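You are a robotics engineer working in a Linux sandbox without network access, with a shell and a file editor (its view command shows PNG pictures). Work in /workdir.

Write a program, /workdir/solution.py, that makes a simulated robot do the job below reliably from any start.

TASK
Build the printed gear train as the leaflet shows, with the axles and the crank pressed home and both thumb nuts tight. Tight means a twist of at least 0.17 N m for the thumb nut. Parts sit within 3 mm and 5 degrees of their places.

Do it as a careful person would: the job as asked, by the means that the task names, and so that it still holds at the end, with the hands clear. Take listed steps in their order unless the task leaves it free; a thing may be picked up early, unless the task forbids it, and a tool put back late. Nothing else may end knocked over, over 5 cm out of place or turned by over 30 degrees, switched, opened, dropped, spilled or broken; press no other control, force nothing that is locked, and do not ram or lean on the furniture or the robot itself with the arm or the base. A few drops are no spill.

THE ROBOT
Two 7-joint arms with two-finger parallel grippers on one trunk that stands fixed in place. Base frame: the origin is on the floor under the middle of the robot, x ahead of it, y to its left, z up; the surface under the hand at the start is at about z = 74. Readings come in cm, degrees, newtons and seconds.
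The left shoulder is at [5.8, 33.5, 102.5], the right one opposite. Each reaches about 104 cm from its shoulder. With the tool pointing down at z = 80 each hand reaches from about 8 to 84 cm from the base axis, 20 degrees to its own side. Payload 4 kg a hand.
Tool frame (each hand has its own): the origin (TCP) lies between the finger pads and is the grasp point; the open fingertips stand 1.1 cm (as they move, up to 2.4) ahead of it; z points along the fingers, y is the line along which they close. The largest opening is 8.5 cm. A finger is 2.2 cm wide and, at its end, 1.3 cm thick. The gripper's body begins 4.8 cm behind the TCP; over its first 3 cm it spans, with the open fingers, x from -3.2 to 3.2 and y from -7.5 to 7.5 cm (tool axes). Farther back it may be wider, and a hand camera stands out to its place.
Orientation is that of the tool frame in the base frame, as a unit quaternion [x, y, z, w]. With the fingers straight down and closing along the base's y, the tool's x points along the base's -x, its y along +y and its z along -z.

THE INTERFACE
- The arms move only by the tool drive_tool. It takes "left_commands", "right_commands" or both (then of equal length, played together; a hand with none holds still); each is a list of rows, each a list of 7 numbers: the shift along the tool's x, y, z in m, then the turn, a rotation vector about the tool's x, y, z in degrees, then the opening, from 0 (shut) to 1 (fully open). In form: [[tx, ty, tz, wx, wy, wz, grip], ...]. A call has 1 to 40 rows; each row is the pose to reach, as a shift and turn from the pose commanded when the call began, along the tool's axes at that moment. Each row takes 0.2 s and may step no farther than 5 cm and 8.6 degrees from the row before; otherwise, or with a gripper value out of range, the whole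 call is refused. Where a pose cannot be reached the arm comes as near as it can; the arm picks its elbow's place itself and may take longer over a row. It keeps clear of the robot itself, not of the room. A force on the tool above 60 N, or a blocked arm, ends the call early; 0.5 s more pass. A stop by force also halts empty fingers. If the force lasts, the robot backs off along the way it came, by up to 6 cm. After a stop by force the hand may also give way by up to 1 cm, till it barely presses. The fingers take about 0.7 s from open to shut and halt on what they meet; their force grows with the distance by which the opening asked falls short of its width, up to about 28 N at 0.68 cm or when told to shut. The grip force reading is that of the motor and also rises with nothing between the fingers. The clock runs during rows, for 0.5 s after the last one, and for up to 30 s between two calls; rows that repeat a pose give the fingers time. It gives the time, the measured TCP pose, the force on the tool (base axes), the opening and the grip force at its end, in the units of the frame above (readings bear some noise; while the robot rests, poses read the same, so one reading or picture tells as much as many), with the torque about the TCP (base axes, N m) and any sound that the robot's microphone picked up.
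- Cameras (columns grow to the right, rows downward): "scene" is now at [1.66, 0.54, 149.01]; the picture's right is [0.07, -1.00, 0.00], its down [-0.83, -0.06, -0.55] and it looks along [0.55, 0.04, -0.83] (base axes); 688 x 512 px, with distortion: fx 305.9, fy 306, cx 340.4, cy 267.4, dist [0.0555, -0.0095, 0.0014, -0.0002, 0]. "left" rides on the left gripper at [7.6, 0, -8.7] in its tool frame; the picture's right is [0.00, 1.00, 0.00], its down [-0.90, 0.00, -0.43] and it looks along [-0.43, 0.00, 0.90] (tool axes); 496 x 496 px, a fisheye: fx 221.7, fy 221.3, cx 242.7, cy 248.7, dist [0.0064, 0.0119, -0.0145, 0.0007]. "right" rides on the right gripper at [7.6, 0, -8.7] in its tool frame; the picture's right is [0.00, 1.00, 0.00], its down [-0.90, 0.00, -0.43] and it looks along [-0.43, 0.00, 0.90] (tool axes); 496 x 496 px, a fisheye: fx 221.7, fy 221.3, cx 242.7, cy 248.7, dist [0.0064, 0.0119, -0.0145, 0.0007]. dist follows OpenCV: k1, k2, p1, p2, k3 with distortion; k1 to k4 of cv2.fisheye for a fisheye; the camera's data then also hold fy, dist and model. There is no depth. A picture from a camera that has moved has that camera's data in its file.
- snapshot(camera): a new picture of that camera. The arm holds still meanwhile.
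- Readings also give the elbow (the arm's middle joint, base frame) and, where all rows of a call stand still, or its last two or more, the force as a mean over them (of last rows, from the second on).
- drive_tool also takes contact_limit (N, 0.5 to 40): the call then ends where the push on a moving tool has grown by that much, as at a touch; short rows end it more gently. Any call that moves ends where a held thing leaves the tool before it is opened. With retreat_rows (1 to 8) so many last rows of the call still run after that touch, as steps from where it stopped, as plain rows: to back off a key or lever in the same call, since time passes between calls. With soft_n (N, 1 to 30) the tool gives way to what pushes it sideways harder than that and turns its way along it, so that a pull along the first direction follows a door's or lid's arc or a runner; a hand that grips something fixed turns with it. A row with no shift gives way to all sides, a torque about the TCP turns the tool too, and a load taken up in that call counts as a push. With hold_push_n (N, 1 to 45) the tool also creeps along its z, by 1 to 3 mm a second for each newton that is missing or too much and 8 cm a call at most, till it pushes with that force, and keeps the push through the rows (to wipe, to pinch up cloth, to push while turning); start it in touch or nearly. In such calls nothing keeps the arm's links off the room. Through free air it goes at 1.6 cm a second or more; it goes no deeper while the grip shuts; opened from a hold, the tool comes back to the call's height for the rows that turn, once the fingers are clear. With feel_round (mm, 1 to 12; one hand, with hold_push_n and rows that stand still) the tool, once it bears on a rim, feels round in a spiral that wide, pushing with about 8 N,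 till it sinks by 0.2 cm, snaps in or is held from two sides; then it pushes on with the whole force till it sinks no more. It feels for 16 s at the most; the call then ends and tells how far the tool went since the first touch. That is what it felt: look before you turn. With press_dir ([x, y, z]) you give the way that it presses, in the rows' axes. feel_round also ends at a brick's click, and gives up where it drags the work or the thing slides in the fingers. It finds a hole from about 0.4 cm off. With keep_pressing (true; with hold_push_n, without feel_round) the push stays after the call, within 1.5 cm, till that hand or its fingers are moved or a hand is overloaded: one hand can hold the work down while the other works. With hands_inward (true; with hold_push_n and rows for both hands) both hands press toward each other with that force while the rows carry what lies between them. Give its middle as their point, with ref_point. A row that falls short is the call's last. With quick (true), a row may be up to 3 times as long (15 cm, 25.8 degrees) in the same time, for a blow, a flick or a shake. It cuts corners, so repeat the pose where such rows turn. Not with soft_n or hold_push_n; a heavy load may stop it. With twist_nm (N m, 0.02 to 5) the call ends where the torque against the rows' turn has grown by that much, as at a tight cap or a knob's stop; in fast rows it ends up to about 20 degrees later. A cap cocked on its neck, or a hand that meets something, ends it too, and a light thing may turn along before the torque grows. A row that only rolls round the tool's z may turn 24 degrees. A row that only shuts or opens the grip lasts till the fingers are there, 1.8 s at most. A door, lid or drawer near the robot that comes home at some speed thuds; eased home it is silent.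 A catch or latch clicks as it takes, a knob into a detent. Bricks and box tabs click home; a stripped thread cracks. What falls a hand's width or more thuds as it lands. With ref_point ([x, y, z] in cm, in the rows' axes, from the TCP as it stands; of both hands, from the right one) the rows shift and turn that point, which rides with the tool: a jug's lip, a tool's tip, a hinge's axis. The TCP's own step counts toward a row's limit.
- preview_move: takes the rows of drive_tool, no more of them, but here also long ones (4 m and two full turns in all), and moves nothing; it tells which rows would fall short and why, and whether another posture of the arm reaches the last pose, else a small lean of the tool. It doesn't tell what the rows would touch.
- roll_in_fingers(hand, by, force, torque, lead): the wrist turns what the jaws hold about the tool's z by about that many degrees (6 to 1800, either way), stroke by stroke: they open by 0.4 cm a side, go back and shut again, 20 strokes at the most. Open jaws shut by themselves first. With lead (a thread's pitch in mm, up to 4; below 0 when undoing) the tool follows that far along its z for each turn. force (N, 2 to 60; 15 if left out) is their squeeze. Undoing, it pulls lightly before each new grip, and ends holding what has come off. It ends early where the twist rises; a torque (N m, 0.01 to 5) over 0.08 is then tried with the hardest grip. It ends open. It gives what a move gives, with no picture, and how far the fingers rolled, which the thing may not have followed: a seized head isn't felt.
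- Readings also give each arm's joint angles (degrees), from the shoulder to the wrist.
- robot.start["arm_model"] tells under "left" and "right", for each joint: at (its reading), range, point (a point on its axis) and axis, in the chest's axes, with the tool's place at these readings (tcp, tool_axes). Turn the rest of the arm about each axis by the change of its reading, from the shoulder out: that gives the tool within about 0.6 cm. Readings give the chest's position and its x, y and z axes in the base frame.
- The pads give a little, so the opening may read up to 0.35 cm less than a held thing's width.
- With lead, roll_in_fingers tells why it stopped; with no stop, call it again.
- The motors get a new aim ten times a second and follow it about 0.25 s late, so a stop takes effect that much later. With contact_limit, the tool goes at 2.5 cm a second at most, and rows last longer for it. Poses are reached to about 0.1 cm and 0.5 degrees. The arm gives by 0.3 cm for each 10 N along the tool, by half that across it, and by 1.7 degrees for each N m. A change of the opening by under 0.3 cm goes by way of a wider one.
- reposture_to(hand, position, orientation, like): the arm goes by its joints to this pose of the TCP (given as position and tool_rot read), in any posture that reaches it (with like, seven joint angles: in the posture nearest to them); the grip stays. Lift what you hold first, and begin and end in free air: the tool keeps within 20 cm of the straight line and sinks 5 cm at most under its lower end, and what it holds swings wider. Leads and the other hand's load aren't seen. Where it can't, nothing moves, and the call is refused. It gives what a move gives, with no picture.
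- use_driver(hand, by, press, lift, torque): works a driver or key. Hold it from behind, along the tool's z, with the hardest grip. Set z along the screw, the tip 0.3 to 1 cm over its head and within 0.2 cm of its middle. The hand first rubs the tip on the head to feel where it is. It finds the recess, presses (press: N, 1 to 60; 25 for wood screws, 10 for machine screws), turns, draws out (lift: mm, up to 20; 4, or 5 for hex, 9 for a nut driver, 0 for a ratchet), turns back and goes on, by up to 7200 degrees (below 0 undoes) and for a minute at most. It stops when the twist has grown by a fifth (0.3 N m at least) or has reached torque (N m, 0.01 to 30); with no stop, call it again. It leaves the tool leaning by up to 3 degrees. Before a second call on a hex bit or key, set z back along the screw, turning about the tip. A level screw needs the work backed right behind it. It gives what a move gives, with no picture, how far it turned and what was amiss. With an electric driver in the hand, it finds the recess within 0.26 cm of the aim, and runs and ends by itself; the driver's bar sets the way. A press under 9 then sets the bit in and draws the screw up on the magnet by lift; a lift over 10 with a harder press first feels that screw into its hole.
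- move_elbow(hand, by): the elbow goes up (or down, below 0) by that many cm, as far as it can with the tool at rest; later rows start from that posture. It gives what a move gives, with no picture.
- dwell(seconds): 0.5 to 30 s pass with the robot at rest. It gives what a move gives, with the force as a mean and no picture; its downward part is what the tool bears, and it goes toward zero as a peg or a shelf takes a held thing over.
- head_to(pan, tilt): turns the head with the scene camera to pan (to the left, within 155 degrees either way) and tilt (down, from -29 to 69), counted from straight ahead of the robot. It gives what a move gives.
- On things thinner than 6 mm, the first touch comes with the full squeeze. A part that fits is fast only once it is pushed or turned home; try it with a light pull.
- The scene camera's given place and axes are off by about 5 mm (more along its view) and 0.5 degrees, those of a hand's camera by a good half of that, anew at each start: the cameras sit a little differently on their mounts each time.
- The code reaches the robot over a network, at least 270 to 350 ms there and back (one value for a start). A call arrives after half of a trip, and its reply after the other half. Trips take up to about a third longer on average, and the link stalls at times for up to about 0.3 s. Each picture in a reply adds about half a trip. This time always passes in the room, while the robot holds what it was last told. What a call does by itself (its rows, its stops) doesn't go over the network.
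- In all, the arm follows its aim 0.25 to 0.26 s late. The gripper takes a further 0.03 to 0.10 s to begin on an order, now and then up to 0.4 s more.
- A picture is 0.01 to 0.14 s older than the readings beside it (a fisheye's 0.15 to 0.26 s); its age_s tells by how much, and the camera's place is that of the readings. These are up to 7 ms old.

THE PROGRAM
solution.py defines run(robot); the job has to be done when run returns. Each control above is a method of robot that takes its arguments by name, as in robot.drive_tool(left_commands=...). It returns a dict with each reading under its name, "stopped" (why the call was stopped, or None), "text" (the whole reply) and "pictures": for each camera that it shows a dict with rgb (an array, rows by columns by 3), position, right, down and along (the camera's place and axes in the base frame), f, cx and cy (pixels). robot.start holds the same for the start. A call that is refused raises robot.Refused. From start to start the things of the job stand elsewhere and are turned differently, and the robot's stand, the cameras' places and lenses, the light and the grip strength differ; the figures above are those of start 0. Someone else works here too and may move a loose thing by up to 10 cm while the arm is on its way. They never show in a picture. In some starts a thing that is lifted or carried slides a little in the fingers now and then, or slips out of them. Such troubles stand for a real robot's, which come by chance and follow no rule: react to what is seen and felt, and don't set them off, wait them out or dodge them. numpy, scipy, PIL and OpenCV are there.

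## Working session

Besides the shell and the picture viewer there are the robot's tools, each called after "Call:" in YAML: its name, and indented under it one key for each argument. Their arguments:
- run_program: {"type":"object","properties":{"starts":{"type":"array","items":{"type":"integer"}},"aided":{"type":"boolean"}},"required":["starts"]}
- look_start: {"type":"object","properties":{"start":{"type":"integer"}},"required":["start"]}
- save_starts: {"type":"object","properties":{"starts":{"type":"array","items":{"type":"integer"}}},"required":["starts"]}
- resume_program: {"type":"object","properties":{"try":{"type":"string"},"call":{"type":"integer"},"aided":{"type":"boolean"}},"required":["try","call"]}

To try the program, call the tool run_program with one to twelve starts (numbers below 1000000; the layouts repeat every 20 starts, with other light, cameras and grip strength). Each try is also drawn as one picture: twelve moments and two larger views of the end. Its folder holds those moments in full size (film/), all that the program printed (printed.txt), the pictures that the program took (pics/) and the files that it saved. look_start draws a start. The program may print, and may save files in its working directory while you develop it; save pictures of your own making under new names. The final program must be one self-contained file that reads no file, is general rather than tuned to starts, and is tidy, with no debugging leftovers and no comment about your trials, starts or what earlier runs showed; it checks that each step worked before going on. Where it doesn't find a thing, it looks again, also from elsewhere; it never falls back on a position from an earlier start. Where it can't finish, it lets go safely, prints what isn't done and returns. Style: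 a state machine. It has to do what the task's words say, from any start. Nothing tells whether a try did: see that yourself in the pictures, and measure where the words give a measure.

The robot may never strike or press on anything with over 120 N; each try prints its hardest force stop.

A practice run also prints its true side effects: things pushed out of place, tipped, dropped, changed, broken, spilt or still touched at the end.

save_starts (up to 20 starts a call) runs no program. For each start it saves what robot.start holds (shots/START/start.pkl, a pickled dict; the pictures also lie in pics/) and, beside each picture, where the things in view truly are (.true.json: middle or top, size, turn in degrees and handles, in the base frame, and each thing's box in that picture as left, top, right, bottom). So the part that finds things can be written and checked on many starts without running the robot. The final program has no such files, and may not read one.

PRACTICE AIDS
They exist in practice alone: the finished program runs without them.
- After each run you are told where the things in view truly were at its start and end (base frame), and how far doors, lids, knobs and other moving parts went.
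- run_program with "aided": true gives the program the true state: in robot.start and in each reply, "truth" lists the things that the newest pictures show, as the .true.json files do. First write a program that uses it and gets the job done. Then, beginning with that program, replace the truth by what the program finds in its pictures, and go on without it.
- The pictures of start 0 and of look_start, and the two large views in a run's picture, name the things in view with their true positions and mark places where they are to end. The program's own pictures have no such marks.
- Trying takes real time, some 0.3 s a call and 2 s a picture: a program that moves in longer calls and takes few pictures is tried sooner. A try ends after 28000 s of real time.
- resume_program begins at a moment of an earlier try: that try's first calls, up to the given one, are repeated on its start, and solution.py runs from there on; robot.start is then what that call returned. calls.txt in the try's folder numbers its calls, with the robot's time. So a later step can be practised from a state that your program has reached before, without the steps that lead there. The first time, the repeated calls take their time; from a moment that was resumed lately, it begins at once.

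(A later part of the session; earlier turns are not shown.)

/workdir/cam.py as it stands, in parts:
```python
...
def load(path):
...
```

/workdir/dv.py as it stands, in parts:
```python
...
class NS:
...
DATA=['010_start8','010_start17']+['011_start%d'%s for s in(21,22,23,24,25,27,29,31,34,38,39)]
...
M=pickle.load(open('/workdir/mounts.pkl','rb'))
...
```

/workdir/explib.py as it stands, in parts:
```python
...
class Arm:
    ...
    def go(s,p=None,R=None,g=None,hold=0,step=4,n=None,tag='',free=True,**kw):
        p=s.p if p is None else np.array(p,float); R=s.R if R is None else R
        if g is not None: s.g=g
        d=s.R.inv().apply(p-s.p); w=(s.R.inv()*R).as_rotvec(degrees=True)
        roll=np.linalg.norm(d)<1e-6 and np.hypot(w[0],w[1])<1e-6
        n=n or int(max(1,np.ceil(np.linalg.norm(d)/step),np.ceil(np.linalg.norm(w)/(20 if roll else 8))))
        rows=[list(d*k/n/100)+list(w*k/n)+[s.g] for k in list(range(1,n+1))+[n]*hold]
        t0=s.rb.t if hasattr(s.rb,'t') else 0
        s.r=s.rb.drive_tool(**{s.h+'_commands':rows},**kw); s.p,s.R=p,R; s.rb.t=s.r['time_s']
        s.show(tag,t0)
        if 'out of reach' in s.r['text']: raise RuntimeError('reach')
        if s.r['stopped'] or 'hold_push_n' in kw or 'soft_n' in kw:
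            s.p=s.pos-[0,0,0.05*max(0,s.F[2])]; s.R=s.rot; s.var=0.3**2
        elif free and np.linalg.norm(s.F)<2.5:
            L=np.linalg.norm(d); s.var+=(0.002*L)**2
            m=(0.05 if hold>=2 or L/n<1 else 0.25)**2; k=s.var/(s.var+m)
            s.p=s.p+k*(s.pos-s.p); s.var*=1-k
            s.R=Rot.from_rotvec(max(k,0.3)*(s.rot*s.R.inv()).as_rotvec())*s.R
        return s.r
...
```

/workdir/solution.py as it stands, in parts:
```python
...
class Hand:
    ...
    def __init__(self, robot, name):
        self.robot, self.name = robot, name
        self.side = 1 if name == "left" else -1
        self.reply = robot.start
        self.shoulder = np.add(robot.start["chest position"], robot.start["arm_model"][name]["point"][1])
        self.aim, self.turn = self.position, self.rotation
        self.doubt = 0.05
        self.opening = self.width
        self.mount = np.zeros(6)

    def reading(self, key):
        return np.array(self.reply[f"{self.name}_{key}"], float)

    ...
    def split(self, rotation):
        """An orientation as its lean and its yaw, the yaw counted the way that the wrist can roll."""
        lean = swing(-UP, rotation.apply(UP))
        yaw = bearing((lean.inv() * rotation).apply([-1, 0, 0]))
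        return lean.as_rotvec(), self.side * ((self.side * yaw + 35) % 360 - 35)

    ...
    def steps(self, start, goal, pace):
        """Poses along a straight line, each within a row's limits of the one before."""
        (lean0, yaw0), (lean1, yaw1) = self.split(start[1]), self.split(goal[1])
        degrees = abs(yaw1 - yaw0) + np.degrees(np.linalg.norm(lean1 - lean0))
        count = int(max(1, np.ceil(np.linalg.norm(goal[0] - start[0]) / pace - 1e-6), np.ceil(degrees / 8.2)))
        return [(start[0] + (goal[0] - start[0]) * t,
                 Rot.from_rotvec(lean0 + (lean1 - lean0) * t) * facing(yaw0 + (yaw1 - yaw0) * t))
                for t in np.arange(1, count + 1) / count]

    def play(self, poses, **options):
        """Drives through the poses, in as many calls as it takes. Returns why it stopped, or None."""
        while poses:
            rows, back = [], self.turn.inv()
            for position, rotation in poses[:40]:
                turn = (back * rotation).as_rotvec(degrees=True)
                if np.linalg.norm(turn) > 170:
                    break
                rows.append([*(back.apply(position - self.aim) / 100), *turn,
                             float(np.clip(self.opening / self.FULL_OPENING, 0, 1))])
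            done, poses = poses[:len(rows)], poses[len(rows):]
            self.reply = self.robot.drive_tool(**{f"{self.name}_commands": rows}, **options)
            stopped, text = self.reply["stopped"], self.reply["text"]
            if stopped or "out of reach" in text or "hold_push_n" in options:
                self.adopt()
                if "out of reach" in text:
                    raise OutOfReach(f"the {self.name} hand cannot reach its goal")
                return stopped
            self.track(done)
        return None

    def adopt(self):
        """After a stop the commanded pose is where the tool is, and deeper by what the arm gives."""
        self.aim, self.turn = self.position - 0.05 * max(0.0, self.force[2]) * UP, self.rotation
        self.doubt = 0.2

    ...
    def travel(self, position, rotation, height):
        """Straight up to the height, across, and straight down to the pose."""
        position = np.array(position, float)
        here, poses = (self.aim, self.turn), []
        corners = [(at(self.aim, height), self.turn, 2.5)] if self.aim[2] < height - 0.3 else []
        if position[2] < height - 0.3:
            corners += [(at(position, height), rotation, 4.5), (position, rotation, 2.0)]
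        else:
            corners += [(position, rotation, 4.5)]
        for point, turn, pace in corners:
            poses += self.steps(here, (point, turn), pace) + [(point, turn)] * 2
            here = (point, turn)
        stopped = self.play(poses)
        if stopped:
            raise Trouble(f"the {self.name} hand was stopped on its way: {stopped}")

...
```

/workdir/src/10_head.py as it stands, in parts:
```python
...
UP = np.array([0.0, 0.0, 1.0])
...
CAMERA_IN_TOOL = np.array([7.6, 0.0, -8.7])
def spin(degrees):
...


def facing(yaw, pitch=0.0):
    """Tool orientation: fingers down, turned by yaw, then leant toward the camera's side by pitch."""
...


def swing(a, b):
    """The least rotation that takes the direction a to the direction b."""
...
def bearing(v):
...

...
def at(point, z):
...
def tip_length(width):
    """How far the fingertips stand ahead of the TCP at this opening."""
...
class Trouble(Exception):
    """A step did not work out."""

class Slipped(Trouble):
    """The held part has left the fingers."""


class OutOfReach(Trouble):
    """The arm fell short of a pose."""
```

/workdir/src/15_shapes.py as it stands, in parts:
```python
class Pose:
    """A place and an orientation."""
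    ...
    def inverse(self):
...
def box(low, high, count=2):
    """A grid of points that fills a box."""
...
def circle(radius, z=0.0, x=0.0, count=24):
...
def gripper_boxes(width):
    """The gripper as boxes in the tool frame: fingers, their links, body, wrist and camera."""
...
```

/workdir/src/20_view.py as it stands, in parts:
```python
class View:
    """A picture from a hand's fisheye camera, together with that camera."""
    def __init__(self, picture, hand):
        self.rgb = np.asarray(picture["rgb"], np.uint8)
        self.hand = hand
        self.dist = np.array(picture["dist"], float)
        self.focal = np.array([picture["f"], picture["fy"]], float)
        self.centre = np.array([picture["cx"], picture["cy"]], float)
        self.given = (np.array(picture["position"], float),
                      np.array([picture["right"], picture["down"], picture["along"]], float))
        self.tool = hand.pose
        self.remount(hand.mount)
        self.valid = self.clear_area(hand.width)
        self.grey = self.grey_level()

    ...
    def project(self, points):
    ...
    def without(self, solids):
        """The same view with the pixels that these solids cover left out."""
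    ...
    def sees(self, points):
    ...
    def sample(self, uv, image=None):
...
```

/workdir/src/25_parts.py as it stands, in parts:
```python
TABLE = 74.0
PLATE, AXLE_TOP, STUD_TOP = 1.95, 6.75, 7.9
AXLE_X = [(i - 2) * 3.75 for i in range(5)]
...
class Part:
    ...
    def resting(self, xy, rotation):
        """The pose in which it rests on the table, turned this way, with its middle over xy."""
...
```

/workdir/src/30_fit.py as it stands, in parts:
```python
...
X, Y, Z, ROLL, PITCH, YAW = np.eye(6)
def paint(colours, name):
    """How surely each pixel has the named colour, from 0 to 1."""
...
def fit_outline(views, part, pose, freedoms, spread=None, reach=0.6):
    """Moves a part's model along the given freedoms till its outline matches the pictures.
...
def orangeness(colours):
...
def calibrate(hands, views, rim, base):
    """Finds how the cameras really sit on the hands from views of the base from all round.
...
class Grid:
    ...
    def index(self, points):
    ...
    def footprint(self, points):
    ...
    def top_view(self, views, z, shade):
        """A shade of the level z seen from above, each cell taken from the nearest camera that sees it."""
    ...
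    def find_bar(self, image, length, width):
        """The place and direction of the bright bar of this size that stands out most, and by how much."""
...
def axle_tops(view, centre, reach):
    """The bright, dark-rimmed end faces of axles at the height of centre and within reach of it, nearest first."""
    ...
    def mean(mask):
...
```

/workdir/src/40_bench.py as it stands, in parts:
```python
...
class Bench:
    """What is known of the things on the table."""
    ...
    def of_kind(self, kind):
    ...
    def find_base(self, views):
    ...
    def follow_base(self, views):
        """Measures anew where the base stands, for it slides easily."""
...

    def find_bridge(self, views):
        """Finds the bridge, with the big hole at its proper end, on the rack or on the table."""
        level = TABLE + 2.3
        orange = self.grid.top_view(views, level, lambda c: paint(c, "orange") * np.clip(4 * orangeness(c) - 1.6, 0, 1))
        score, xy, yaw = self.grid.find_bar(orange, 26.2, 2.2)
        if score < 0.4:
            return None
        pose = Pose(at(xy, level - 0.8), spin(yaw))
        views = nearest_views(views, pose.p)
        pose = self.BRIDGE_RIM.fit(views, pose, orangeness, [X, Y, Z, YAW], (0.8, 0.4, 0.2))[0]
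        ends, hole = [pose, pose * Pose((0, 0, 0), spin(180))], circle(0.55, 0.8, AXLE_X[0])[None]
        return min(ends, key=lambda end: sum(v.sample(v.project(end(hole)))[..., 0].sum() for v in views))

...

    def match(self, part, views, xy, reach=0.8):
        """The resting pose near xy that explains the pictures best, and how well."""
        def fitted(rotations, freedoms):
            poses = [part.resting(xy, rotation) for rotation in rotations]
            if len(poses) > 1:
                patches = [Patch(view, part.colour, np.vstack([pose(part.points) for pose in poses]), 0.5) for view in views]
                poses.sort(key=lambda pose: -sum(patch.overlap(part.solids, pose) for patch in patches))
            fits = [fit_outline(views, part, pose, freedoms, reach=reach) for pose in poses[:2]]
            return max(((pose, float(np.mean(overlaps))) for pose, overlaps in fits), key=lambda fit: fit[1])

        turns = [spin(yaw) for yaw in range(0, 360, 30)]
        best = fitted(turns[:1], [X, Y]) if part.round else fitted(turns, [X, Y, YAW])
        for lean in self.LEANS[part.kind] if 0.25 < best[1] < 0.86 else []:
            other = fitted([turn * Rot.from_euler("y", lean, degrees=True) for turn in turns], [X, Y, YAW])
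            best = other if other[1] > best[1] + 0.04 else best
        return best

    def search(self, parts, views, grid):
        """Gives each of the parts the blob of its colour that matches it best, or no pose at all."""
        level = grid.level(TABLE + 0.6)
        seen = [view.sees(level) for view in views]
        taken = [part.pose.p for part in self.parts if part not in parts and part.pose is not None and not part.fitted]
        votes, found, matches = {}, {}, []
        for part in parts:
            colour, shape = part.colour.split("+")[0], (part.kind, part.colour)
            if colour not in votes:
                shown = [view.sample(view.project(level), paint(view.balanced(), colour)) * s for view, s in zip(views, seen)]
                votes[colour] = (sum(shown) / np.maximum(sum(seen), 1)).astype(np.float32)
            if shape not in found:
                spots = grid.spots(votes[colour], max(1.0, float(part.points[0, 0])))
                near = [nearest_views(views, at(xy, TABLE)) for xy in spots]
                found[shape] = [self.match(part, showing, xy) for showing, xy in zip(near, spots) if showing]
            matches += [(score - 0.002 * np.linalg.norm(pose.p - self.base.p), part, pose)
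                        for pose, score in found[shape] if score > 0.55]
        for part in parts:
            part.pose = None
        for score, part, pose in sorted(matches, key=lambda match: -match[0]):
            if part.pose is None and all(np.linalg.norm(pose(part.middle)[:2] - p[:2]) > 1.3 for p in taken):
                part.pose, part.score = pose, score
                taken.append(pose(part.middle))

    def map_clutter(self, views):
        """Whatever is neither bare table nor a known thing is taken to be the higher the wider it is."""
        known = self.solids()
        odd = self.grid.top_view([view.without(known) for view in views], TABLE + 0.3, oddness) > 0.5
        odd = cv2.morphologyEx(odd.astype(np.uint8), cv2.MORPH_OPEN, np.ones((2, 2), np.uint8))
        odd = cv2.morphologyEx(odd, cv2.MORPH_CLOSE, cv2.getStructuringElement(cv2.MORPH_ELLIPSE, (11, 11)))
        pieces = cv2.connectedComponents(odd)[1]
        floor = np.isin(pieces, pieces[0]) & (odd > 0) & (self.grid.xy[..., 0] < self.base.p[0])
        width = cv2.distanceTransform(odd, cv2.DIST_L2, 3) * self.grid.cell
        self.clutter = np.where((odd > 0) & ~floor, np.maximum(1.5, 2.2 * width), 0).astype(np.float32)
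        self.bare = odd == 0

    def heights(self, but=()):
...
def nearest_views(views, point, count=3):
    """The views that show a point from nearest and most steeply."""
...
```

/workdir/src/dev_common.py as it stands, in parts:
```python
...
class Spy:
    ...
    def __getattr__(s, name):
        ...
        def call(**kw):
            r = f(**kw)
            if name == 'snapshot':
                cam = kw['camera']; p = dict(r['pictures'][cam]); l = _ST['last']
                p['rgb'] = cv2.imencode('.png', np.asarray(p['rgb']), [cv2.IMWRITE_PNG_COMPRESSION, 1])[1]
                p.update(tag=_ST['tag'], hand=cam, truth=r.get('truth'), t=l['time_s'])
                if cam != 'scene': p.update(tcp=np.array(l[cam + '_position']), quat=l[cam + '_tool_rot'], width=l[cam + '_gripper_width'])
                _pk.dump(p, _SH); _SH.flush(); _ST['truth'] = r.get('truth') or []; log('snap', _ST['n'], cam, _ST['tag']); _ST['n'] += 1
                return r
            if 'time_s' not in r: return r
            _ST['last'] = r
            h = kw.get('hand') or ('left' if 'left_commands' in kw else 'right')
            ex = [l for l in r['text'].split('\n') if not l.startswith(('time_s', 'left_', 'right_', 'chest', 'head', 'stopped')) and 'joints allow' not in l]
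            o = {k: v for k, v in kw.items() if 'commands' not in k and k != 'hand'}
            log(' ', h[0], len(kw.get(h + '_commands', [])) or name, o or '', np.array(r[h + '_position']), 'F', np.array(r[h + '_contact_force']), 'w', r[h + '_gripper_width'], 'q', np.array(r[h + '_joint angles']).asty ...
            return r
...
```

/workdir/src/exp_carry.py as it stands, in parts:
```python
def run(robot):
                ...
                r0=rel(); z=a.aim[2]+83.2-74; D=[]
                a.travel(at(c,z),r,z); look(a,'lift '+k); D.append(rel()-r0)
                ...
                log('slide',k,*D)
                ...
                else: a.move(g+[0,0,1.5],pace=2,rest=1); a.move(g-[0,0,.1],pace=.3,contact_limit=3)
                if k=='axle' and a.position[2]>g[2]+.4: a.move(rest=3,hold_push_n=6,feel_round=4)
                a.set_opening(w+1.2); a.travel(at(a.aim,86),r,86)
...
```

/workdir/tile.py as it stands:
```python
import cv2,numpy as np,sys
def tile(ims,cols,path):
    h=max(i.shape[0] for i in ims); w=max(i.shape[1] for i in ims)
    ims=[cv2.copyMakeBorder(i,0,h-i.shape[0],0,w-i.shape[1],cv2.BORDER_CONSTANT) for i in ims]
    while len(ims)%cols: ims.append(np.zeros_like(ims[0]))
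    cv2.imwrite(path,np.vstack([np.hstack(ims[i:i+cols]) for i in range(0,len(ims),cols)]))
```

```bash
cd /workdir && cat > src/50_hand.py <<'E'


class Hand:
    """One arm. Rows are relative to the commanded pose, so that pose is tracked here as aim and turn."""

    FULL_OPENING = 8.6
    UPPER_ARM, FOREARM, WRIST_TO_TCP = 42.1, 31.4, 31.0
    PARKED_JOINTS = [-48.0, 28.0, -48.0, 92.0, 22.0, 70.0, 132.0]

    def __init__(self, robot, name):
        self.robot, self.name, self.reply = robot, name, robot.start
        self.side = 1 if name == "left" else -1
        self.shoulder = np.add(robot.start["chest position"], robot.start["arm_model"][name]["point"][1])
        self.parking = Pose((46, self.side * 46, 98), facing(self.side * 45))
        self.aim, self.turn, self.opening = self.position, self.rotation, self.width
        self.mount, self.bias = np.zeros(6), np.zeros(3)
        self.load = None

    def reading(self, key):
        return np.array(self.reply[f"{self.name}_{key}"], float)

    position = property(lambda self: self.reading("position"))
    rotation = property(lambda self: Rot.from_quat(self.reading("tool_rot")))
    pose = property(lambda self: Pose(self.position, self.rotation))
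    force = property(lambda self: self.reading("contact_force"))
    width = property(lambda self: float(self.reading("gripper_width")))

    def look(self):
        return View(self.robot.snapshot(camera=self.name)["pictures"][self.name], self)

    def split(self, rotation):
        """An orientation as its lean and its yaw, the yaw counted the way that the wrist can roll."""
        lean = swing(-UP, rotation.apply(UP))
        yaw = bearing((lean.inv() * rotation).apply([-1, 0, 0]))
        return lean.as_rotvec(), self.side * ((self.side * yaw + 35) % 360 - 35)

    def strain(self, pose):
        """0 for an easy pose, more near the arm's limits, infinite beyond them."""
        span = pose.p - self.WRIST_TO_TCP * pose.axis - self.shoulder
        length, across = np.linalg.norm(span), -self.side * pose.p[1]
        if not 26.8 < length < 72.4 or across > 24:
            return np.inf
        upward = UP - span * span[2] / length ** 2
        bend = np.arccos((length ** 2 + self.FOREARM ** 2 - self.UPPER_ARM ** 2) / (2 * length * self.FOREARM))
        forearm = span / length * np.cos(bend) - upward / np.linalg.norm(upward) * np.sin(bend)
        roll = self.side * (self.split(pose.r)[1] - 0.6 * bearing(span))
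        if forearm @ pose.axis < np.cos(np.radians(111)) or not -5 < roll < 290:
            return np.inf
        return max(0, length - 66) / 3 + max(0, 31 - length) / 2 + max(0, across) / 15 + abs(roll - 100) / 100

    def steps(self, start, goal, pace):
        """Poses along a straight line, each within a row's limits of the one before."""
        (lean0, yaw0), (lean1, yaw1) = self.split(start.r), self.split(goal.r)
        degrees = abs(yaw1 - yaw0) + np.degrees(np.linalg.norm(lean1 - lean0))
        count = int(max(1, np.ceil(np.linalg.norm(goal.p - start.p) / pace - 1e-6), np.ceil(degrees / 8.2)))
        return [Pose(start.p + (goal.p - start.p) * t,
                     Rot.from_rotvec(lean0 + (lean1 - lean0) * t) * facing(yaw0 + (yaw1 - yaw0) * t))
                for t in np.arange(1, count + 1) / count]

    def play(self, poses, **options):
        """Drives through the poses, in as many calls as it takes. Returns why it stopped, or None."""
        while poses:
            rows, back = [], self.turn.inv()
            for pose in poses[:40]:
                turn = (back * pose.r).as_rotvec(degrees=True)
                if np.linalg.norm(turn) > 170:
                    break
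                rows.append([*(back.apply(pose.p - self.aim) / 100), *turn, min(1.0, self.opening / self.FULL_OPENING)])
            goal, poses = poses[len(rows) - 1], poses[len(rows):]
            self.reply = self.robot.drive_tool(**{f"{self.name}_commands": rows}, **options)
            stopped, short = self.reply["stopped"], "out of reach" in self.reply["text"]
            if stopped or short or "hold_push_n" in options:
                self.adopt()
            else:
                self.track(goal)
            if self.load and self.width < 0.5 * self.load.width:
                raise Slipped(f"the {self.load.name} slipped out of the fingers")
            if stopped:
                return stopped
            if short and not poses and (np.linalg.norm(goal.p - self.aim) > 0.5 or (goal.r * self.turn.inv()).magnitude() > 0.04):
                raise OutOfReach(f"the {self.name} hand cannot reach its goal")
        return None

    def adopt(self):
        """After a stop the commanded pose is where the tool is, and deeper by what the arm gives."""
        self.aim, self.turn = self.position - 0.05 * max(0.0, self.force[2]) * UP, self.rotation

    def track(self, goal):
        """In free air a part of the difference between the goal and the reading is put down to drift."""
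        self.aim, self.turn = goal.p, goal.r
        if np.linalg.norm(self.force) < 2.5:
            self.aim = self.aim + 0.45 * (self.position - self.aim)
            self.turn = Rot.from_rotvec(0.4 * (self.rotation * self.turn.inv()).as_rotvec()) * self.turn

    def follow(self, legs, **options):
        """Goes through (pose, cm a row) legs."""
        poses = [Pose(self.aim, self.turn)]
        for goal, pace in legs:
            poses += self.steps(poses[-1], goal, pace) + [goal] * (pace > 1)
        return self.play(poses[1:], **options)

    def shift(self, by, pace=1.0, **options):
        return self.follow([(Pose(self.aim + by, self.turn), pace)], **options)

    def stay(self, rows=2, **options):
        return self.play([Pose(self.aim, self.turn)] * rows, **options)

    def travel(self, goal, height):
        """Straight up to the height, across, and straight down to the goal."""
        legs = [(Pose(at(self.aim, height), self.turn), 2.5)] if self.aim[2] < height - 0.3 else []
        if goal.p[2] < height - 0.3:
            legs += [(Pose(at(goal.p, height), goal.r), 4.5), (goal, 2.0)]
        else:
            legs += [(goal, 4.5)]
        stopped = self.follow(legs)
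        if stopped:
            raise Trouble(f"the {self.name} hand was stopped on its way: {stopped}")

    def settle(self, goal, within=0.06):
        """Corrects the last fraction of a millimetre."""
        for _ in range(5):
            if np.linalg.norm((self.position - goal.p) * [1, 1, 0.4]) < within and (goal.r * self.rotation.inv()).magnitude() < 0.007:
                return
            self.follow([(goal, 1.0)])

    def set_opening(self, opening):
        self.opening, self.load = opening, None
        self.stay()

    def take_posture(self):
        """Brings the arm to its parking pose in its usual posture."""
        self.reply = self.robot.reposture_to(hand=self.name, position=list(self.parking.p),
                                             orientation=list(self.parking.r.as_quat()), like=self.PARKED_JOINTS)
        self.adopt()

    def park(self, height):
        if np.linalg.norm(self.aim - self.parking.p) > 2:
            self.travel(self.parking, height)
            if np.abs(self.reading("joint angles") - self.PARKED_JOINTS).max() > 20:
                self.take_posture()
E
cat > src/60_plan.py <<'E'


CLEAR = TABLE + STUD_TOP + 1.4
GAP = 1.4


class Grasp:
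    """A way to take a part: with which hand, where the tool goes, and how the part then sits in the tool."""

    def __init__(self, hand, part, pose, tool, pitch):
        self.hand, self.part, self.tool, self.pitch = hand, part, tool, pitch
        self.held = tool.inverse() * pose
        self.direct, self.cost = False, 0.0


def gripper_points(width):
    return np.vstack([box(low, high, np.ceil(np.abs(np.subtract(high, low)) / spacing).astype(int) + 1)
                      for (low, high), spacing in zip(gripper_boxes(width), [0.7, 1.2, 1.5] * 2 + [2.0] * 3)])


def carrying_height(rotation, points):
    """How high the TCP must be for these points of the tool frame to pass over everything."""
    return CLEAR - rotation.apply(points)[:, 2].min()


class Planner:
    """Chooses grasps and places for one part by the arms' reach and by what stands in the way."""

    def __init__(self, bench, hands, part):
        self.bench, self.hands, self.part = bench, hands, part
        heights = bench.heights(but=[part])
        self.near, self.wide = (cv2.dilate(heights, cv2.getStructuringElement(cv2.MORPH_ELLIPSE, (n, n))) for n in (3, 9))
        self.gripper = gripper_points(part.width + GAP)
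        self.fingertips = box(*gripper_boxes(part.width)[0]) * np.array([[1, 1, 1], [1, -1, 1]])[:, None]

    def crowding(self, tool):
        """0 where the gripper has room, about 1 where it is close to something, far more where it hits."""
        points = tool(self.gripper)
        cells, level = self.bench.grid.index(points), points[:, 2] - TABLE - 0.05
        return sum(weight * min(3.0, max(0.0, (heights[cells] - level).max())) for heights, weight in ((self.near, 8), (self.wide, 1)))

    def effort(self, hand, tool):
        """The cost of going down to this pose from the carrying height."""
        above = Pose(tool.p + UP * max(1.0, CLEAR - TABLE - 0.5 + min(0.0, TABLE + 3 - tool.p[2])), tool.r)
        strain = max(hand.strain(tool), hand.strain(above))
        return strain if np.isinf(strain) else strain + self.crowding(tool)

    def tool_on(self, pose, yaw, pitch, along=0.0):
        """The tool holding the part, turned and leant in the part's own frame."""
        part, corner = self.part, 0.75 * np.clip(pitch / 20, -1, 1)
        rotation = (swing(UP, pose.axis) if part.round else pose.r) * facing(yaw, pitch)
        height = part.grip + (1.1 - abs(corner)) * abs(np.sin(np.radians(pitch)))
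        tool = Pose(pose([along, 0, height]) - rotation.apply([corner, 0, tip_length(part.width)]), rotation)
        return Pose(tool.p + UP * max(0.0, TABLE + 0.15 - tool(self.fingertips)[..., 2].min()), rotation)

    def grasps(self, pose):
        part, ends = self.part, [pose]
        if part.reversible and pose.tilt > 45:
            ends.append(pose * Pose(2 * part.middle, Rot.from_euler("x", np.pi)))
        for end in ends:
            yaws = np.arange(0, 360, 15 if part.round and end.tilt < 30 else 180) + part.round * bearing(end.axis)
            pitches = (0, -15, 15, -30) if end.tilt < 45 else (-75, -62, -50, 35)
            for yaw, pitch, along in product(yaws, pitches, (0, -1.9, 1.9, -3.5, 3.5) if part.kind == "bridge" else (0,)):
                tool = self.tool_on(end, yaw, pitch, along)
                for hand in self.hands if tool.tilt > 115 else []:
                    grasp = Grasp(hand, part, end, tool, pitch)
                    grasp.cost = self.effort(hand, tool) + abs(along) / 2 + (180 - tool.tilt) / 20 + abs(pitch) / 30
                    if np.isfinite(grasp.cost):
                        yield grasp

    def over_seat(self, hand, held, seat):
        """The tool's pose with the held part on its seat, the fingers closing across the base, and the cost of that."""
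        upright = Rot.from_rotvec([0, 0, -np.radians(held.inverse().yaw)]) if self.part.round else Rot.identity()
        options = []
        for turn in (0, 180, 20, -20, 160, 200) if self.part.round else (0,):
            tool = seat * Pose((0, 0, 0), spin(turn) * upright) * held.inverse()
            above = Pose(tool.p + UP * (CLEAR - seat.p[2]), tool.r)
            options.append((max(hand.strain(tool), hand.strain(above)) + 2 * (turn % 180 > 0), tool))
        return min(options, key=lambda option: option[0])

    def best_grasp(self, pose, tried=()):
        """The best grasp, where possible one from which the part can go straight to its seat."""
        seat, best = self.bench.base * self.part.seat, None
        grasps = list(self.grasps(pose))
        for grasp in grasps:
            grasp.cost += 3 * sum(grasp.hand is old.hand and (grasp.tool.r * old.tool.r.inv()).magnitude() < 0.4 for old in tried)
        for grasp in sorted(grasps, key=lambda grasp: grasp.cost):
            if best and grasp.cost > best.cost:
                break
            fitting = self.over_seat(grasp.hand, grasp.held, seat)[0] if grasp.pitch == 0 and pose.tilt < 4 else np.inf
            grasp.direct = bool(np.isfinite(fitting))
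            grasp.cost += fitting if grasp.direct else 8
            best = grasp if best is None or grasp.cost < best.cost else best
        return best

    def rest_for(self, hand, held):
        """A free place where the hand can stand its part upright so that it can be taken again properly."""
        bench, part, grid = self.bench, self.part, self.bench.grid
        free = bench.bare & (self.near == 0)
        room = cv2.distanceTransform(free.astype(np.uint8), cv2.DIST_L2, 3)[::7, ::7] * grid.cell
        places, seat = grid.xy[::7, ::7], bench.base(part.seat.p)
        cost = (np.linalg.norm(places - hand.aim[:2], axis=-1) + np.linalg.norm(places - seat[:2], axis=-1)) / 30
        cost += 8 - np.minimum(room - 0.5 * part.radius, 8)
        usable = (room > 3 + 0.5 * part.radius) & (np.abs(places[..., 0] - bench.base.p[0] - 8) < 16)
        for xy in places[usable][np.argsort(cost[usable])][:40]:
            poses = [part.resting(xy, spin(yaw)) for yaw in range(0, 360, 30)]
            efforts = [self.effort(hand, pose * held.inverse()) for pose in poses]
            for effort, pose in sorted(zip(efforts, poses), key=lambda option: option[0])[:1 if part.round else 4]:
                again = self.best_grasp(pose) if effort < 5 else None
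                if again and again.direct and again.cost < 7:
                    return pose
        raise Trouble(f"there is no free place for the {part.name}")
E
cat > src/70_job.py <<'E'


class Job:
    """The state machine. Each state is a method that returns the next state."""

    def __init__(self, robot):
        self.robot, self.bench = robot, Bench()
        self.hands = [Hand(robot, "left"), Hand(robot, "right")]
        self.hand, self.part, self.grasp, self.held = self.hands[0], None, None, None
        self.tried, self.views, self.calibrated = [], [], False
        self.loose_nuts, self.setbacks = self.bench.of_kind("nut"), 0

    def run(self):
        state = self.prepare
        while state:
            try:
                state = state()
            except (Trouble, self.robot.Refused) as trouble:
                state = self.recover(trouble)

    # Helpers

    def safe_height(self, rotation):
        """The height of the TCP at which the fingers and what they hold pass over everything."""
        points = box((-1.1, -2, 0), (1.1, 2, 2.5))
        if self.hand.load:
            points = np.vstack([points, self.held(self.part.points)])
        return max(carrying_height(r, points) for r in (rotation, self.hand.turn)) + 2.6 * self.bench.parts[-1].fitted

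    def go(self, goal):
        self.hand.travel(goal, self.safe_height(goal.r))

    def go_over(self, goal):
        self.go(Pose(at(goal.p, self.safe_height(goal.r)), goal.r))

    def use(self, hand):
        for other in self.hands:
            if other is not hand:
                self.hand = other
                other.park(self.safe_height(other.parking.r))
        self.hand = hand

    def look_down_on(self, point, rotation, beyond=0.0):
        """A picture from as nearly over the point as the hand can get, or from a little short of it."""
        planner, offset = Planner(self.bench, self.hands, self.part), rotation.apply(CAMERA_IN_TOOL + [beyond, 0, 0])
        poses = [Pose(at(point - share * offset, self.safe_height(rotation)), rotation) for share in (1, 0.75, 0.5, 0.25, 0)]
        self.go(next((pose for pose in poses if self.hand.strain(pose) + planner.crowding(pose) * 9 < 9), poses[-1]))
        return self.hand.look()

    def look_around(self, point):
        """Slanting pictures of a point from as many sides as the hand can get to."""
        planner, views = Planner(self.bench, self.hands, self.part), []
        yaws = self.hand.side * np.arange(10, 290, 90)
        for yaw in sorted(yaws, reverse=self.hand.side * (self.hand.split(self.hand.turn)[1] - yaws.mean()) * self.hand.side > 0):
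            for pitch in (15, 0, -15):
                rotation = facing(yaw, pitch)
                pose = Pose(at(point + rotation.apply([2, 0, -7]), self.safe_height(rotation)), rotation)
                if self.hand.strain(pose) + planner.crowding(pose) * 9 < 9:
                    self.go(pose)
                    views.append(self.hand.look())
                    break
        return views

    def pictures_from(self, poses_of):
        views = []
        for hand in sorted(self.hands, key=lambda hand: hand is not self.hand):
            self.use(hand)
            hand.opening = hand.FULL_OPENING
            for pose in poses_of(hand):
                if np.isfinite(hand.strain(pose)):
                    try:
                        self.go(pose)
                    except OutOfReach:
                        hand.adopt()
                    views.append(hand.look())
        return views

    # States

    def prepare(self):
        for hand in self.hands:
            hand.take_posture()
        return self.survey

    def survey(self):
        """Looks over the whole table and finds the base, the rack and the parts that are still loose."""
        bench, aside = self.bench, 3 * (self.setbacks % 3)

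        def row(hand, x):
            return [Pose((x, hand.side * y, 96), facing(hand.side * 20, 8)) for y in (35 - aside, 12 - aside)]

        def round_base(hand):
            turns = [(hand.side * yaw, pitch) for yaw, pitch in ((20, 22), (20, 0), (110, 0), (200, 0), (200, -22))]
            return [Pose(at(bench.base.p + facing(yaw).apply([0.3 * pitch, 0, 0]) - facing(yaw, pitch).apply(CAMERA_IN_TOOL), 89),
                         facing(yaw, pitch)) for yaw, pitch in turns]

        views = self.pictures_from(lambda hand: row(hand, 45))
        bench.find_base(views)
        views += self.pictures_from(lambda hand: row(hand, min(bench.base.p[0] + 21, 68)) + round_base(hand))
        if not self.calibrated:
            base, agreeing = calibrate(self.hands, views, bench.BASE_RIM, bench.base)
            if agreeing < 0.75:
                raise Trouble("the pictures of the base do not agree")
            bench.base, self.calibrated = Pose(at(base.p, TABLE), base.r), True
        bench.follow_base(views)
        bench.find_loose(views)
        return self.choose

    def choose(self):
        """Takes the next step of the leaflet."""
        part = next((part for part in self.bench.parts if not part.fitted), None)
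        if self.loose_nuts and (part is None or part.kind == "crank"):
            self.part = self.loose_nuts[0]
            return self.tighten
        if part is not self.part:
            self.part, self.tried = part, []
        return self.find if part else self.inspect

    def plan(self):
        self.grasp = Planner(self.bench, self.hands, self.part).best_grasp(self.part.pose, self.tried)
        if self.grasp is None:
            raise Lost(f"no hand reaches the {self.part.name}")
        self.use(self.grasp.hand)
        self.hand.opening = self.part.width + GAP

    def find(self):
        """Looks at the part from close by to learn exactly how it stands."""
        bench, part = self.bench, self.part
        if part.pose is None:
            raise Lost(f"the {part.name} is nowhere to be seen")
        self.plan()
        centre = part.pose(part.middle)
        self.views = [self.look_down_on(centre, self.grasp.tool.r, 1.5 * (part.kind == "axle"))]
        if part.kind == "axle":
            tops = axle_tops(self.views[0], part.pose(2 * part.middle), 1.5)
            if not tops:
                raise Lost(f"{part.name} is not in its place")
            part.pose = Pose(tops[0] - 2 * part.middle)
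        elif part.kind == "bridge":
            part.pose = bench.measure_bridge(self.views + [self.look_down_on(part.pose([-7.5, 0, 0]), self.grasp.tool.r)], part.pose)
        else:
            pose, overlap = bench.match(part, self.views, centre)
            if overlap < 0.5:
                raise Lost(f"the {part.name} is not where it was")
            if overlap < 0.78 or pose.tilt > 4 or not part.round or self.tried:
                self.views += self.look_around(pose(part.middle))
                pose, overlap = bench.examine(part, self.views, pose(part.middle))
            if overlap < 0.68:
                raise Lost(f"what was taken for the {part.name} is something else")
            part.pose = pose
        return self.pick

    def pick(self):
        part = self.part
        self.plan()
        hand, grasp = self.hand, self.grasp
        self.tried.append(grasp)
        tips = grasp.tool(box((-1.1, -2, 2.5), (1.1, 2, 2.5)))[:, 2].min()
        hover = Pose(grasp.tool.p + UP * (part.pose(part.points)[:, 2].max() + 1.2 - tips), grasp.tool.r)
        self.go(hover)
        if part.colour != "steel" and part.kind != "bridge":
            view = hand.look()
            if fit_outline([view], part, part.pose, [X, Y], reach=0.2)[1][0] < 0.65:
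                raise Lost(f"the {part.name} does not stand as it seemed to")
        hand.settle(hover, 0.12)
        stopped = hand.follow([(Pose(grasp.tool.p + 0.5 * UP, grasp.tool.r), 0.5), (grasp.tool, 0.2)], contact_limit=4)
        if stopped and hand.position[2] > grasp.tool.p[2] + 0.3:
            raise Trouble(f"the fingers met something beside the {part.name}")
        self.held = hand.pose.inverse() * part.pose * (part.pose.inverse() * grasp.tool * grasp.held)
        self.held.p[1] = grasp.held.p[1]
        hand.set_opening(0)
        if abs(hand.width - part.width) > 0.35:
            hand.set_opening(part.width + GAP)
            raise Lost(f"the fingers did not close on the {part.name}")
        hand.load = part
        if hand.shift(part.pose.axis * 1.5 if part.kind == "axle" else UP * 1.0, 0.5, contact_limit=12):
            raise Trouble(f"the {part.name} does not come free")
        return self.offer if grasp.direct else self.set_down

    def set_down(self):
        """Stands the part upright on a free place, from where it can be taken in the proper way."""
        hand, part = self.hand, self.part
        pose = Planner(self.bench, self.hands, part).rest_for(hand, self.held)
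        tool = pose * self.held.inverse()
        self.go(Pose(tool.p + UP, tool.r))
        hand.follow([(Pose(tool.p - 0.8 * UP, tool.r), 0.1)], contact_limit=2)
        part.pose, self.tried = part.resting(hand.pose(self.held(part.middle)), pose.r), []
        self.let_go()
        self.setbacks += 1
        return self.find

    def let_go(self):
        hand = self.hand
        hand.set_opening(self.part.width + 1.1)
        hand.follow([(Pose(at(hand.aim, self.safe_height(hand.turn)), hand.turn), 1.5)])

    def offer(self):
        """Carries the part to the base, measures both once more, and holds it just over its place."""
        bench, hand, part = self.bench, self.hand, self.part
        planner, seat = Planner(bench, self.hands, part), bench.base * part.seat
        rotation = planner.over_seat(hand, self.held, seat)[1].r
        view = self.look_down_on(seat.p, rotation, -7.6 if part.kind == "bridge" else 1.5)
        self.held = bench.in_hand(part, view, self.held)
        bench.follow_base([view.without([(view.tool * self.held)(solid) for solid in part.solids])])
        self.seat = bench.seat_of(part, view)
        self.goal = planner.over_seat(hand, self.held, self.seat)[1]
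        self.drop = TABLE + part.entry - self.seat.p[2]
        hover = self.raised(self.drop + 0.5)
        self.go(hover)
        hand.settle(hover)
        return self.fit

    def raised(self, by, turn=0.0):
        """The tool's pose with the part so far above its seat, and turned about its axis."""
        return self.seat * Pose(UP * by, spin(turn)) * self.seat.inverse() * self.goal

    def gap(self):
        """How far the held part still is from its seat."""
        return float((self.hand.position - self.goal.p) @ self.seat.axis)

    def fit(self):
        return getattr(self, "fit_" + {"axle": "axle", "nut": "nut", "bridge": "bridge", "crank": "crank"}.get(self.part.kind, "loose"))

    def enter(self, depth=0.5):
        """Lowers the part onto its post, feeling for the way if it lands on the rim."""
        hand = self.hand
        hand.follow([(self.raised(self.drop - depth), 0.1)], contact_limit=2.5)
        if self.gap() > self.drop - depth + 0.15:
            hand.stay(4, hold_push_n=7, feel_round=4)
        if self.gap() > self.drop - 0.25:
            raise Trouble(f"the {self.part.name} does not go onto its post")

    def lower(self, turn=0.0):
        """Slides the part down its post till it bears on something."""
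        slow = [level for level in (1.3, 0.5) if level < self.gap() - 0.1]
        legs = [(self.raised(level, turn), 0.35 if level == 1.3 else 0.15) for level in slow] + [(self.raised(-0.25, turn), 0.12)]
        self.hand.follow(legs, contact_limit=3.5)

    def fit_loose(self):
        hand, part, turn = self.hand, self.part, 0.0
        self.enter()
        for attempt in range(9):
            if self.gap() < 0.2:
                break
            if attempt and self.gap() < 1.15 and part.kind == "gear":
                turn += 5.0 * hand.side
                hand.follow([(self.raised(1.15, turn - 5.0 * hand.side), 0.3), (self.raised(1.15, turn), 0.3)])
            elif attempt:
                hand.stay(4, hold_push_n=8, soft_n=1)
            self.lower(turn)
        if self.gap() > 0.3:
            raise Trouble(f"the {part.name} does not go down to its seat")
        return self.check

    def fit_axle(self):
        hand = self.hand
        hand.follow([(self.raised(self.drop - 0.4), 0.1)], contact_limit=3)
        hand.stay(4, hold_push_n=17, feel_round=4)
        if self.gap() > 0.3:
            raise Trouble(f"{self.part.name} does not go into its hole")
        return self.check

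    def check(self):
        self.let_go()
        self.part.fitted = True
        return self.choose

    def inspect(self):
        return self.finish

    def recover(self, trouble):
        print(trouble)
        return self.finish

    def finish(self):
        return None


def run(robot):
    Job(robot).run()
E
python3 - <<'E'
s=open('/workdir/src/10_head.py').read()
s=s.replace('''class Slipped(Trouble):''','''class Lost(Trouble):
    """A part is not where it was thought to be."""


class Slipped(Lost):''')
open('/workdir/src/10_head.py','w').write(s)
s=open('/workdir/src/40_bench.py').read()
a=s.index("    def find_bridge("); b=s.index("    def match(")
s=s[:a]+'''    def find_loose(self, views):
        """Finds the parts that are not fitted yet, and what else is on the table."""
        bridge, axles = self.of_kind("bridge")[0], [axle for axle in self.of_kind("axle") if not axle.fitted]
        if not bridge.fitted:
            bridge.pose = self.find_bridge(views)
        if bridge.pose is not None and not bridge.fitted and bridge.pose.p[2] > TABLE + 1.2:
            self.rack = Pose(at(bridge.pose.p, TABLE), spin(bridge.pose.yaw))
        for axle, hole in zip(self.of_kind("axle"), self.RACK_HOLES):
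            axle.pose = Pose(self.rack(hole))
        self.search([part for part in self.parts if part.kind in self.LEANS and not part.fitted], views, self.grid)
        self.map_clutter(views)

    def find_bridge(self, views):
        level = TABLE + 2.3
        orange = self.grid.top_view(views, level, lambda c: paint(c, "orange") * np.clip(4 * orangeness(c) - 1.6, 0, 1))
        score, xy, yaw = self.grid.find_bar(orange, 26.2, 2.2)
        return self.measure_bridge(nearest_views(views, at(xy, level), 4), Pose(at(xy, level - 0.8), spin(yaw))) if score > 0.3 else None

    def measure_bridge(self, views, pose):
        """The bridge's pose, with the big hole at its proper end."""
        pose, agreeing = self.BRIDGE_RIM.fit(views, pose, orangeness, [X, Y, Z, YAW], (0.8, 0.4, 0.2, 0.1))
        if agreeing < 30:
            raise Lost("the bridge is not where it was")
        ends, hole = [pose, pose * Pose((0, 0, 0), spin(180))], circle(0.58, 0.8, AXLE_X[0])[None]

        def redness(end):
            return np.mean([view.sample(view.project(end(hole)))[..., 0] for view in views if view.sees(end(hole)).all()] or [1.0])

        return min(ends, key=redness)

    def in_hand(self, part, view, held):
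        """How the part sits in the fingers, in which it may have slid."""
        if part.kind == "axle":
            return held
        x, y, z = view.tool.r.as_matrix().T
        if part.kind == "bridge":
            freedoms = [np.r_[x, 0, 0, 0], np.r_[y, 0, 0, 0], np.r_[0, 0, 0, y], np.r_[0, 0, 0, z]]
            return view.tool.inverse() * self.BRIDGE_RIM.fit([view], view.tool * held, orangeness, freedoms, (0.5, 0.25, 0.1), 1.0)[0]
        pose, overlaps = fit_outline([view], part, view.tool * held, [np.r_[x, 0, 0, 0]], reach=0.3)
        seen = view.tool.inverse() * pose
        return seen if overlaps[0] > 0.7 and np.linalg.norm(seen.p - held.p) > 0.15 else held

    def seat_of(self, part, view):
        """Where the part is to sit. A part that goes onto an axle follows that axle's lean."""
        seat = self.base * part.seat
        if part.entry != AXLE_TOP:
            return seat
        foot, tops = at(seat.p, TABLE + 1.45), axle_tops(view, at(seat.p, TABLE + AXLE_TOP), 0.6)
        lean = swing(UP, tops[0] - foot) if tops else Rot.identity()
        return Pose(foot + lean.apply(seat.p - foot), lean * seat.r)

    def examine(self, part, views, xy):
        """Like match, but the part may also rest on something and lean in any way."""
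        pose, overlap = self.match(part, views, xy)
        free, overlaps = fit_outline(views, part, pose, [X, Y, Z, ROLL, PITCH, YAW], reach=0.5)
        return (free, float(np.mean(overlaps))) if np.mean(overlaps) > overlap + 0.02 else (pose, overlap)

'''+s[b:]
s=s.replace("if score > 0.55]","if score > 0.48]")
s=s.replace("""        self.bare = odd == 0
""","""        for part in self.parts:
            if part.pose is not None and not part.fitted and part.kind in self.LEANS:
                own = self.grid.footprint(part.pose(part.points)).astype(np.uint8)
                self.clutter[cv2.dilate(own, cv2.getStructuringElement(cv2.MORPH_ELLIPSE, (11, 11))) > 0] = 0
        self.bare = odd == 0
""")
open('/workdir/src/40_bench.py','w').write(s)
E
cat > t8.py <<'E'
from dv import *
import time,os
for run in DATA:
    f=f'/tmp/bench_{run}.pkl'
    V=views(run,M[run],lambda i,p:p['tag'] in('survey','calib')); V=[v for v in V if v]
    B=Bench(); B.find_base(V); B.follow_base(V); B.find_loose(V)
    rb=NS(start=pickle.load(open('shots/0/start.pkl','rb'))); H=[Hand(rb,'left'),Hand(rb,'right')]; out=[]; t0=time.time()
    for p in B.parts:
        if p.name=='green spacer': p.pose=p.resting(p.pose(p.middle),spin(0))
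        pl=Planner(B,H,p); g=pl.best_grasp(p.pose)
        if g is None: out.append(p.name+' NONE')
        elif not g.direct or g.cost>4:
            s=f"{p.name} {p.pose.p[:2].round()} {g.hand.name[0]} y{g.hand.split(g.tool.r)[1]:.0f} p{g.pitch} c{g.cost:.1f}"
            if not g.direct:
                g.hand.aim=g.tool.p
                try: r=pl.rest_for(g.hand,g.held); s+=f" -> {r.p[:2].round()} y{g.hand.split((r*g.held.inverse()).r)[1]:.0f}"
                except Trouble as e: s+=' NOREST'
            out.append(s)
        p.fitted=True
    print(run[9:],B.base.p[:2].round(),f'{time.time()-t0:.0f}s',' | '.join(out),flush=True)
E
python3 t8.py
```

```text
8 [46. -4.] 3s crank [55.  4.] l y54 p0 c10.4
17 [30. -2.] 3s yellow gear [ 27. -33.] r y-165 p15 c10.6 -> [52. 19.] y15 | pillar 1 [ 36. -19.] r y-181 p-50 c13.0 -> [52. 19.] y-90 | bridge [48. -7.] l y87 p0 c4.6
21 [35.  8.] 3s pinion [30. 33.] l y135 p15 c9.7 -> [58. 31.] y105
22 [41. -8.] 3s 
23 [36.  9.] 3s crank [ 47. -27.] r y-211 p0 c23.9
24 [37. 19.] 5s pillar 1 [ 54. -12.] r y-89 p-75 c13.5 -> [ 41. -19.] y-210
25 [43.  6.] 2s 
27 [48.  1.] 3s thumb nut 1 [71. -3.] r y-135 p-15 c9.7 -> [ 46. -25.] y-105 | crank [ 62. -26.] r y-136 p0 c8.4 -> [ 46. -27.] y-90
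29 [37. -1.] 4s crank [48. -5.] r y-261 p0 c4.5
31 [36. -7.] 3s blue gear [ 30. -36.] r y-150 p15 c9.8 -> [ 52. -36.] y-90 | thumb nut 2 [66.  8.] l y105 p0 c13.4 | crank [45.  0.] l y88 p0 c10.4
34 [47. -1.] 4s crank [57. -6.] r y-149 p-30 c19.4 -> [ 69. -27.] y-120
38 [47.  0.] 3s pillar 1 [73. -3.] r y-165 p-15 c10.7 -> [ 62. -29.] y-105 | crank [ 77. -27.] r y-128 p-15 c9.9 -> [ 67. -29.] y-90
39 [53. -1.] 4s pillar 1 [ 65. -18.] r y-91 p35 c12.1 -> [ 54. -29.] y-60 | bridge [71.  2.] r y-95 p-30 c11.4 NOREST
```

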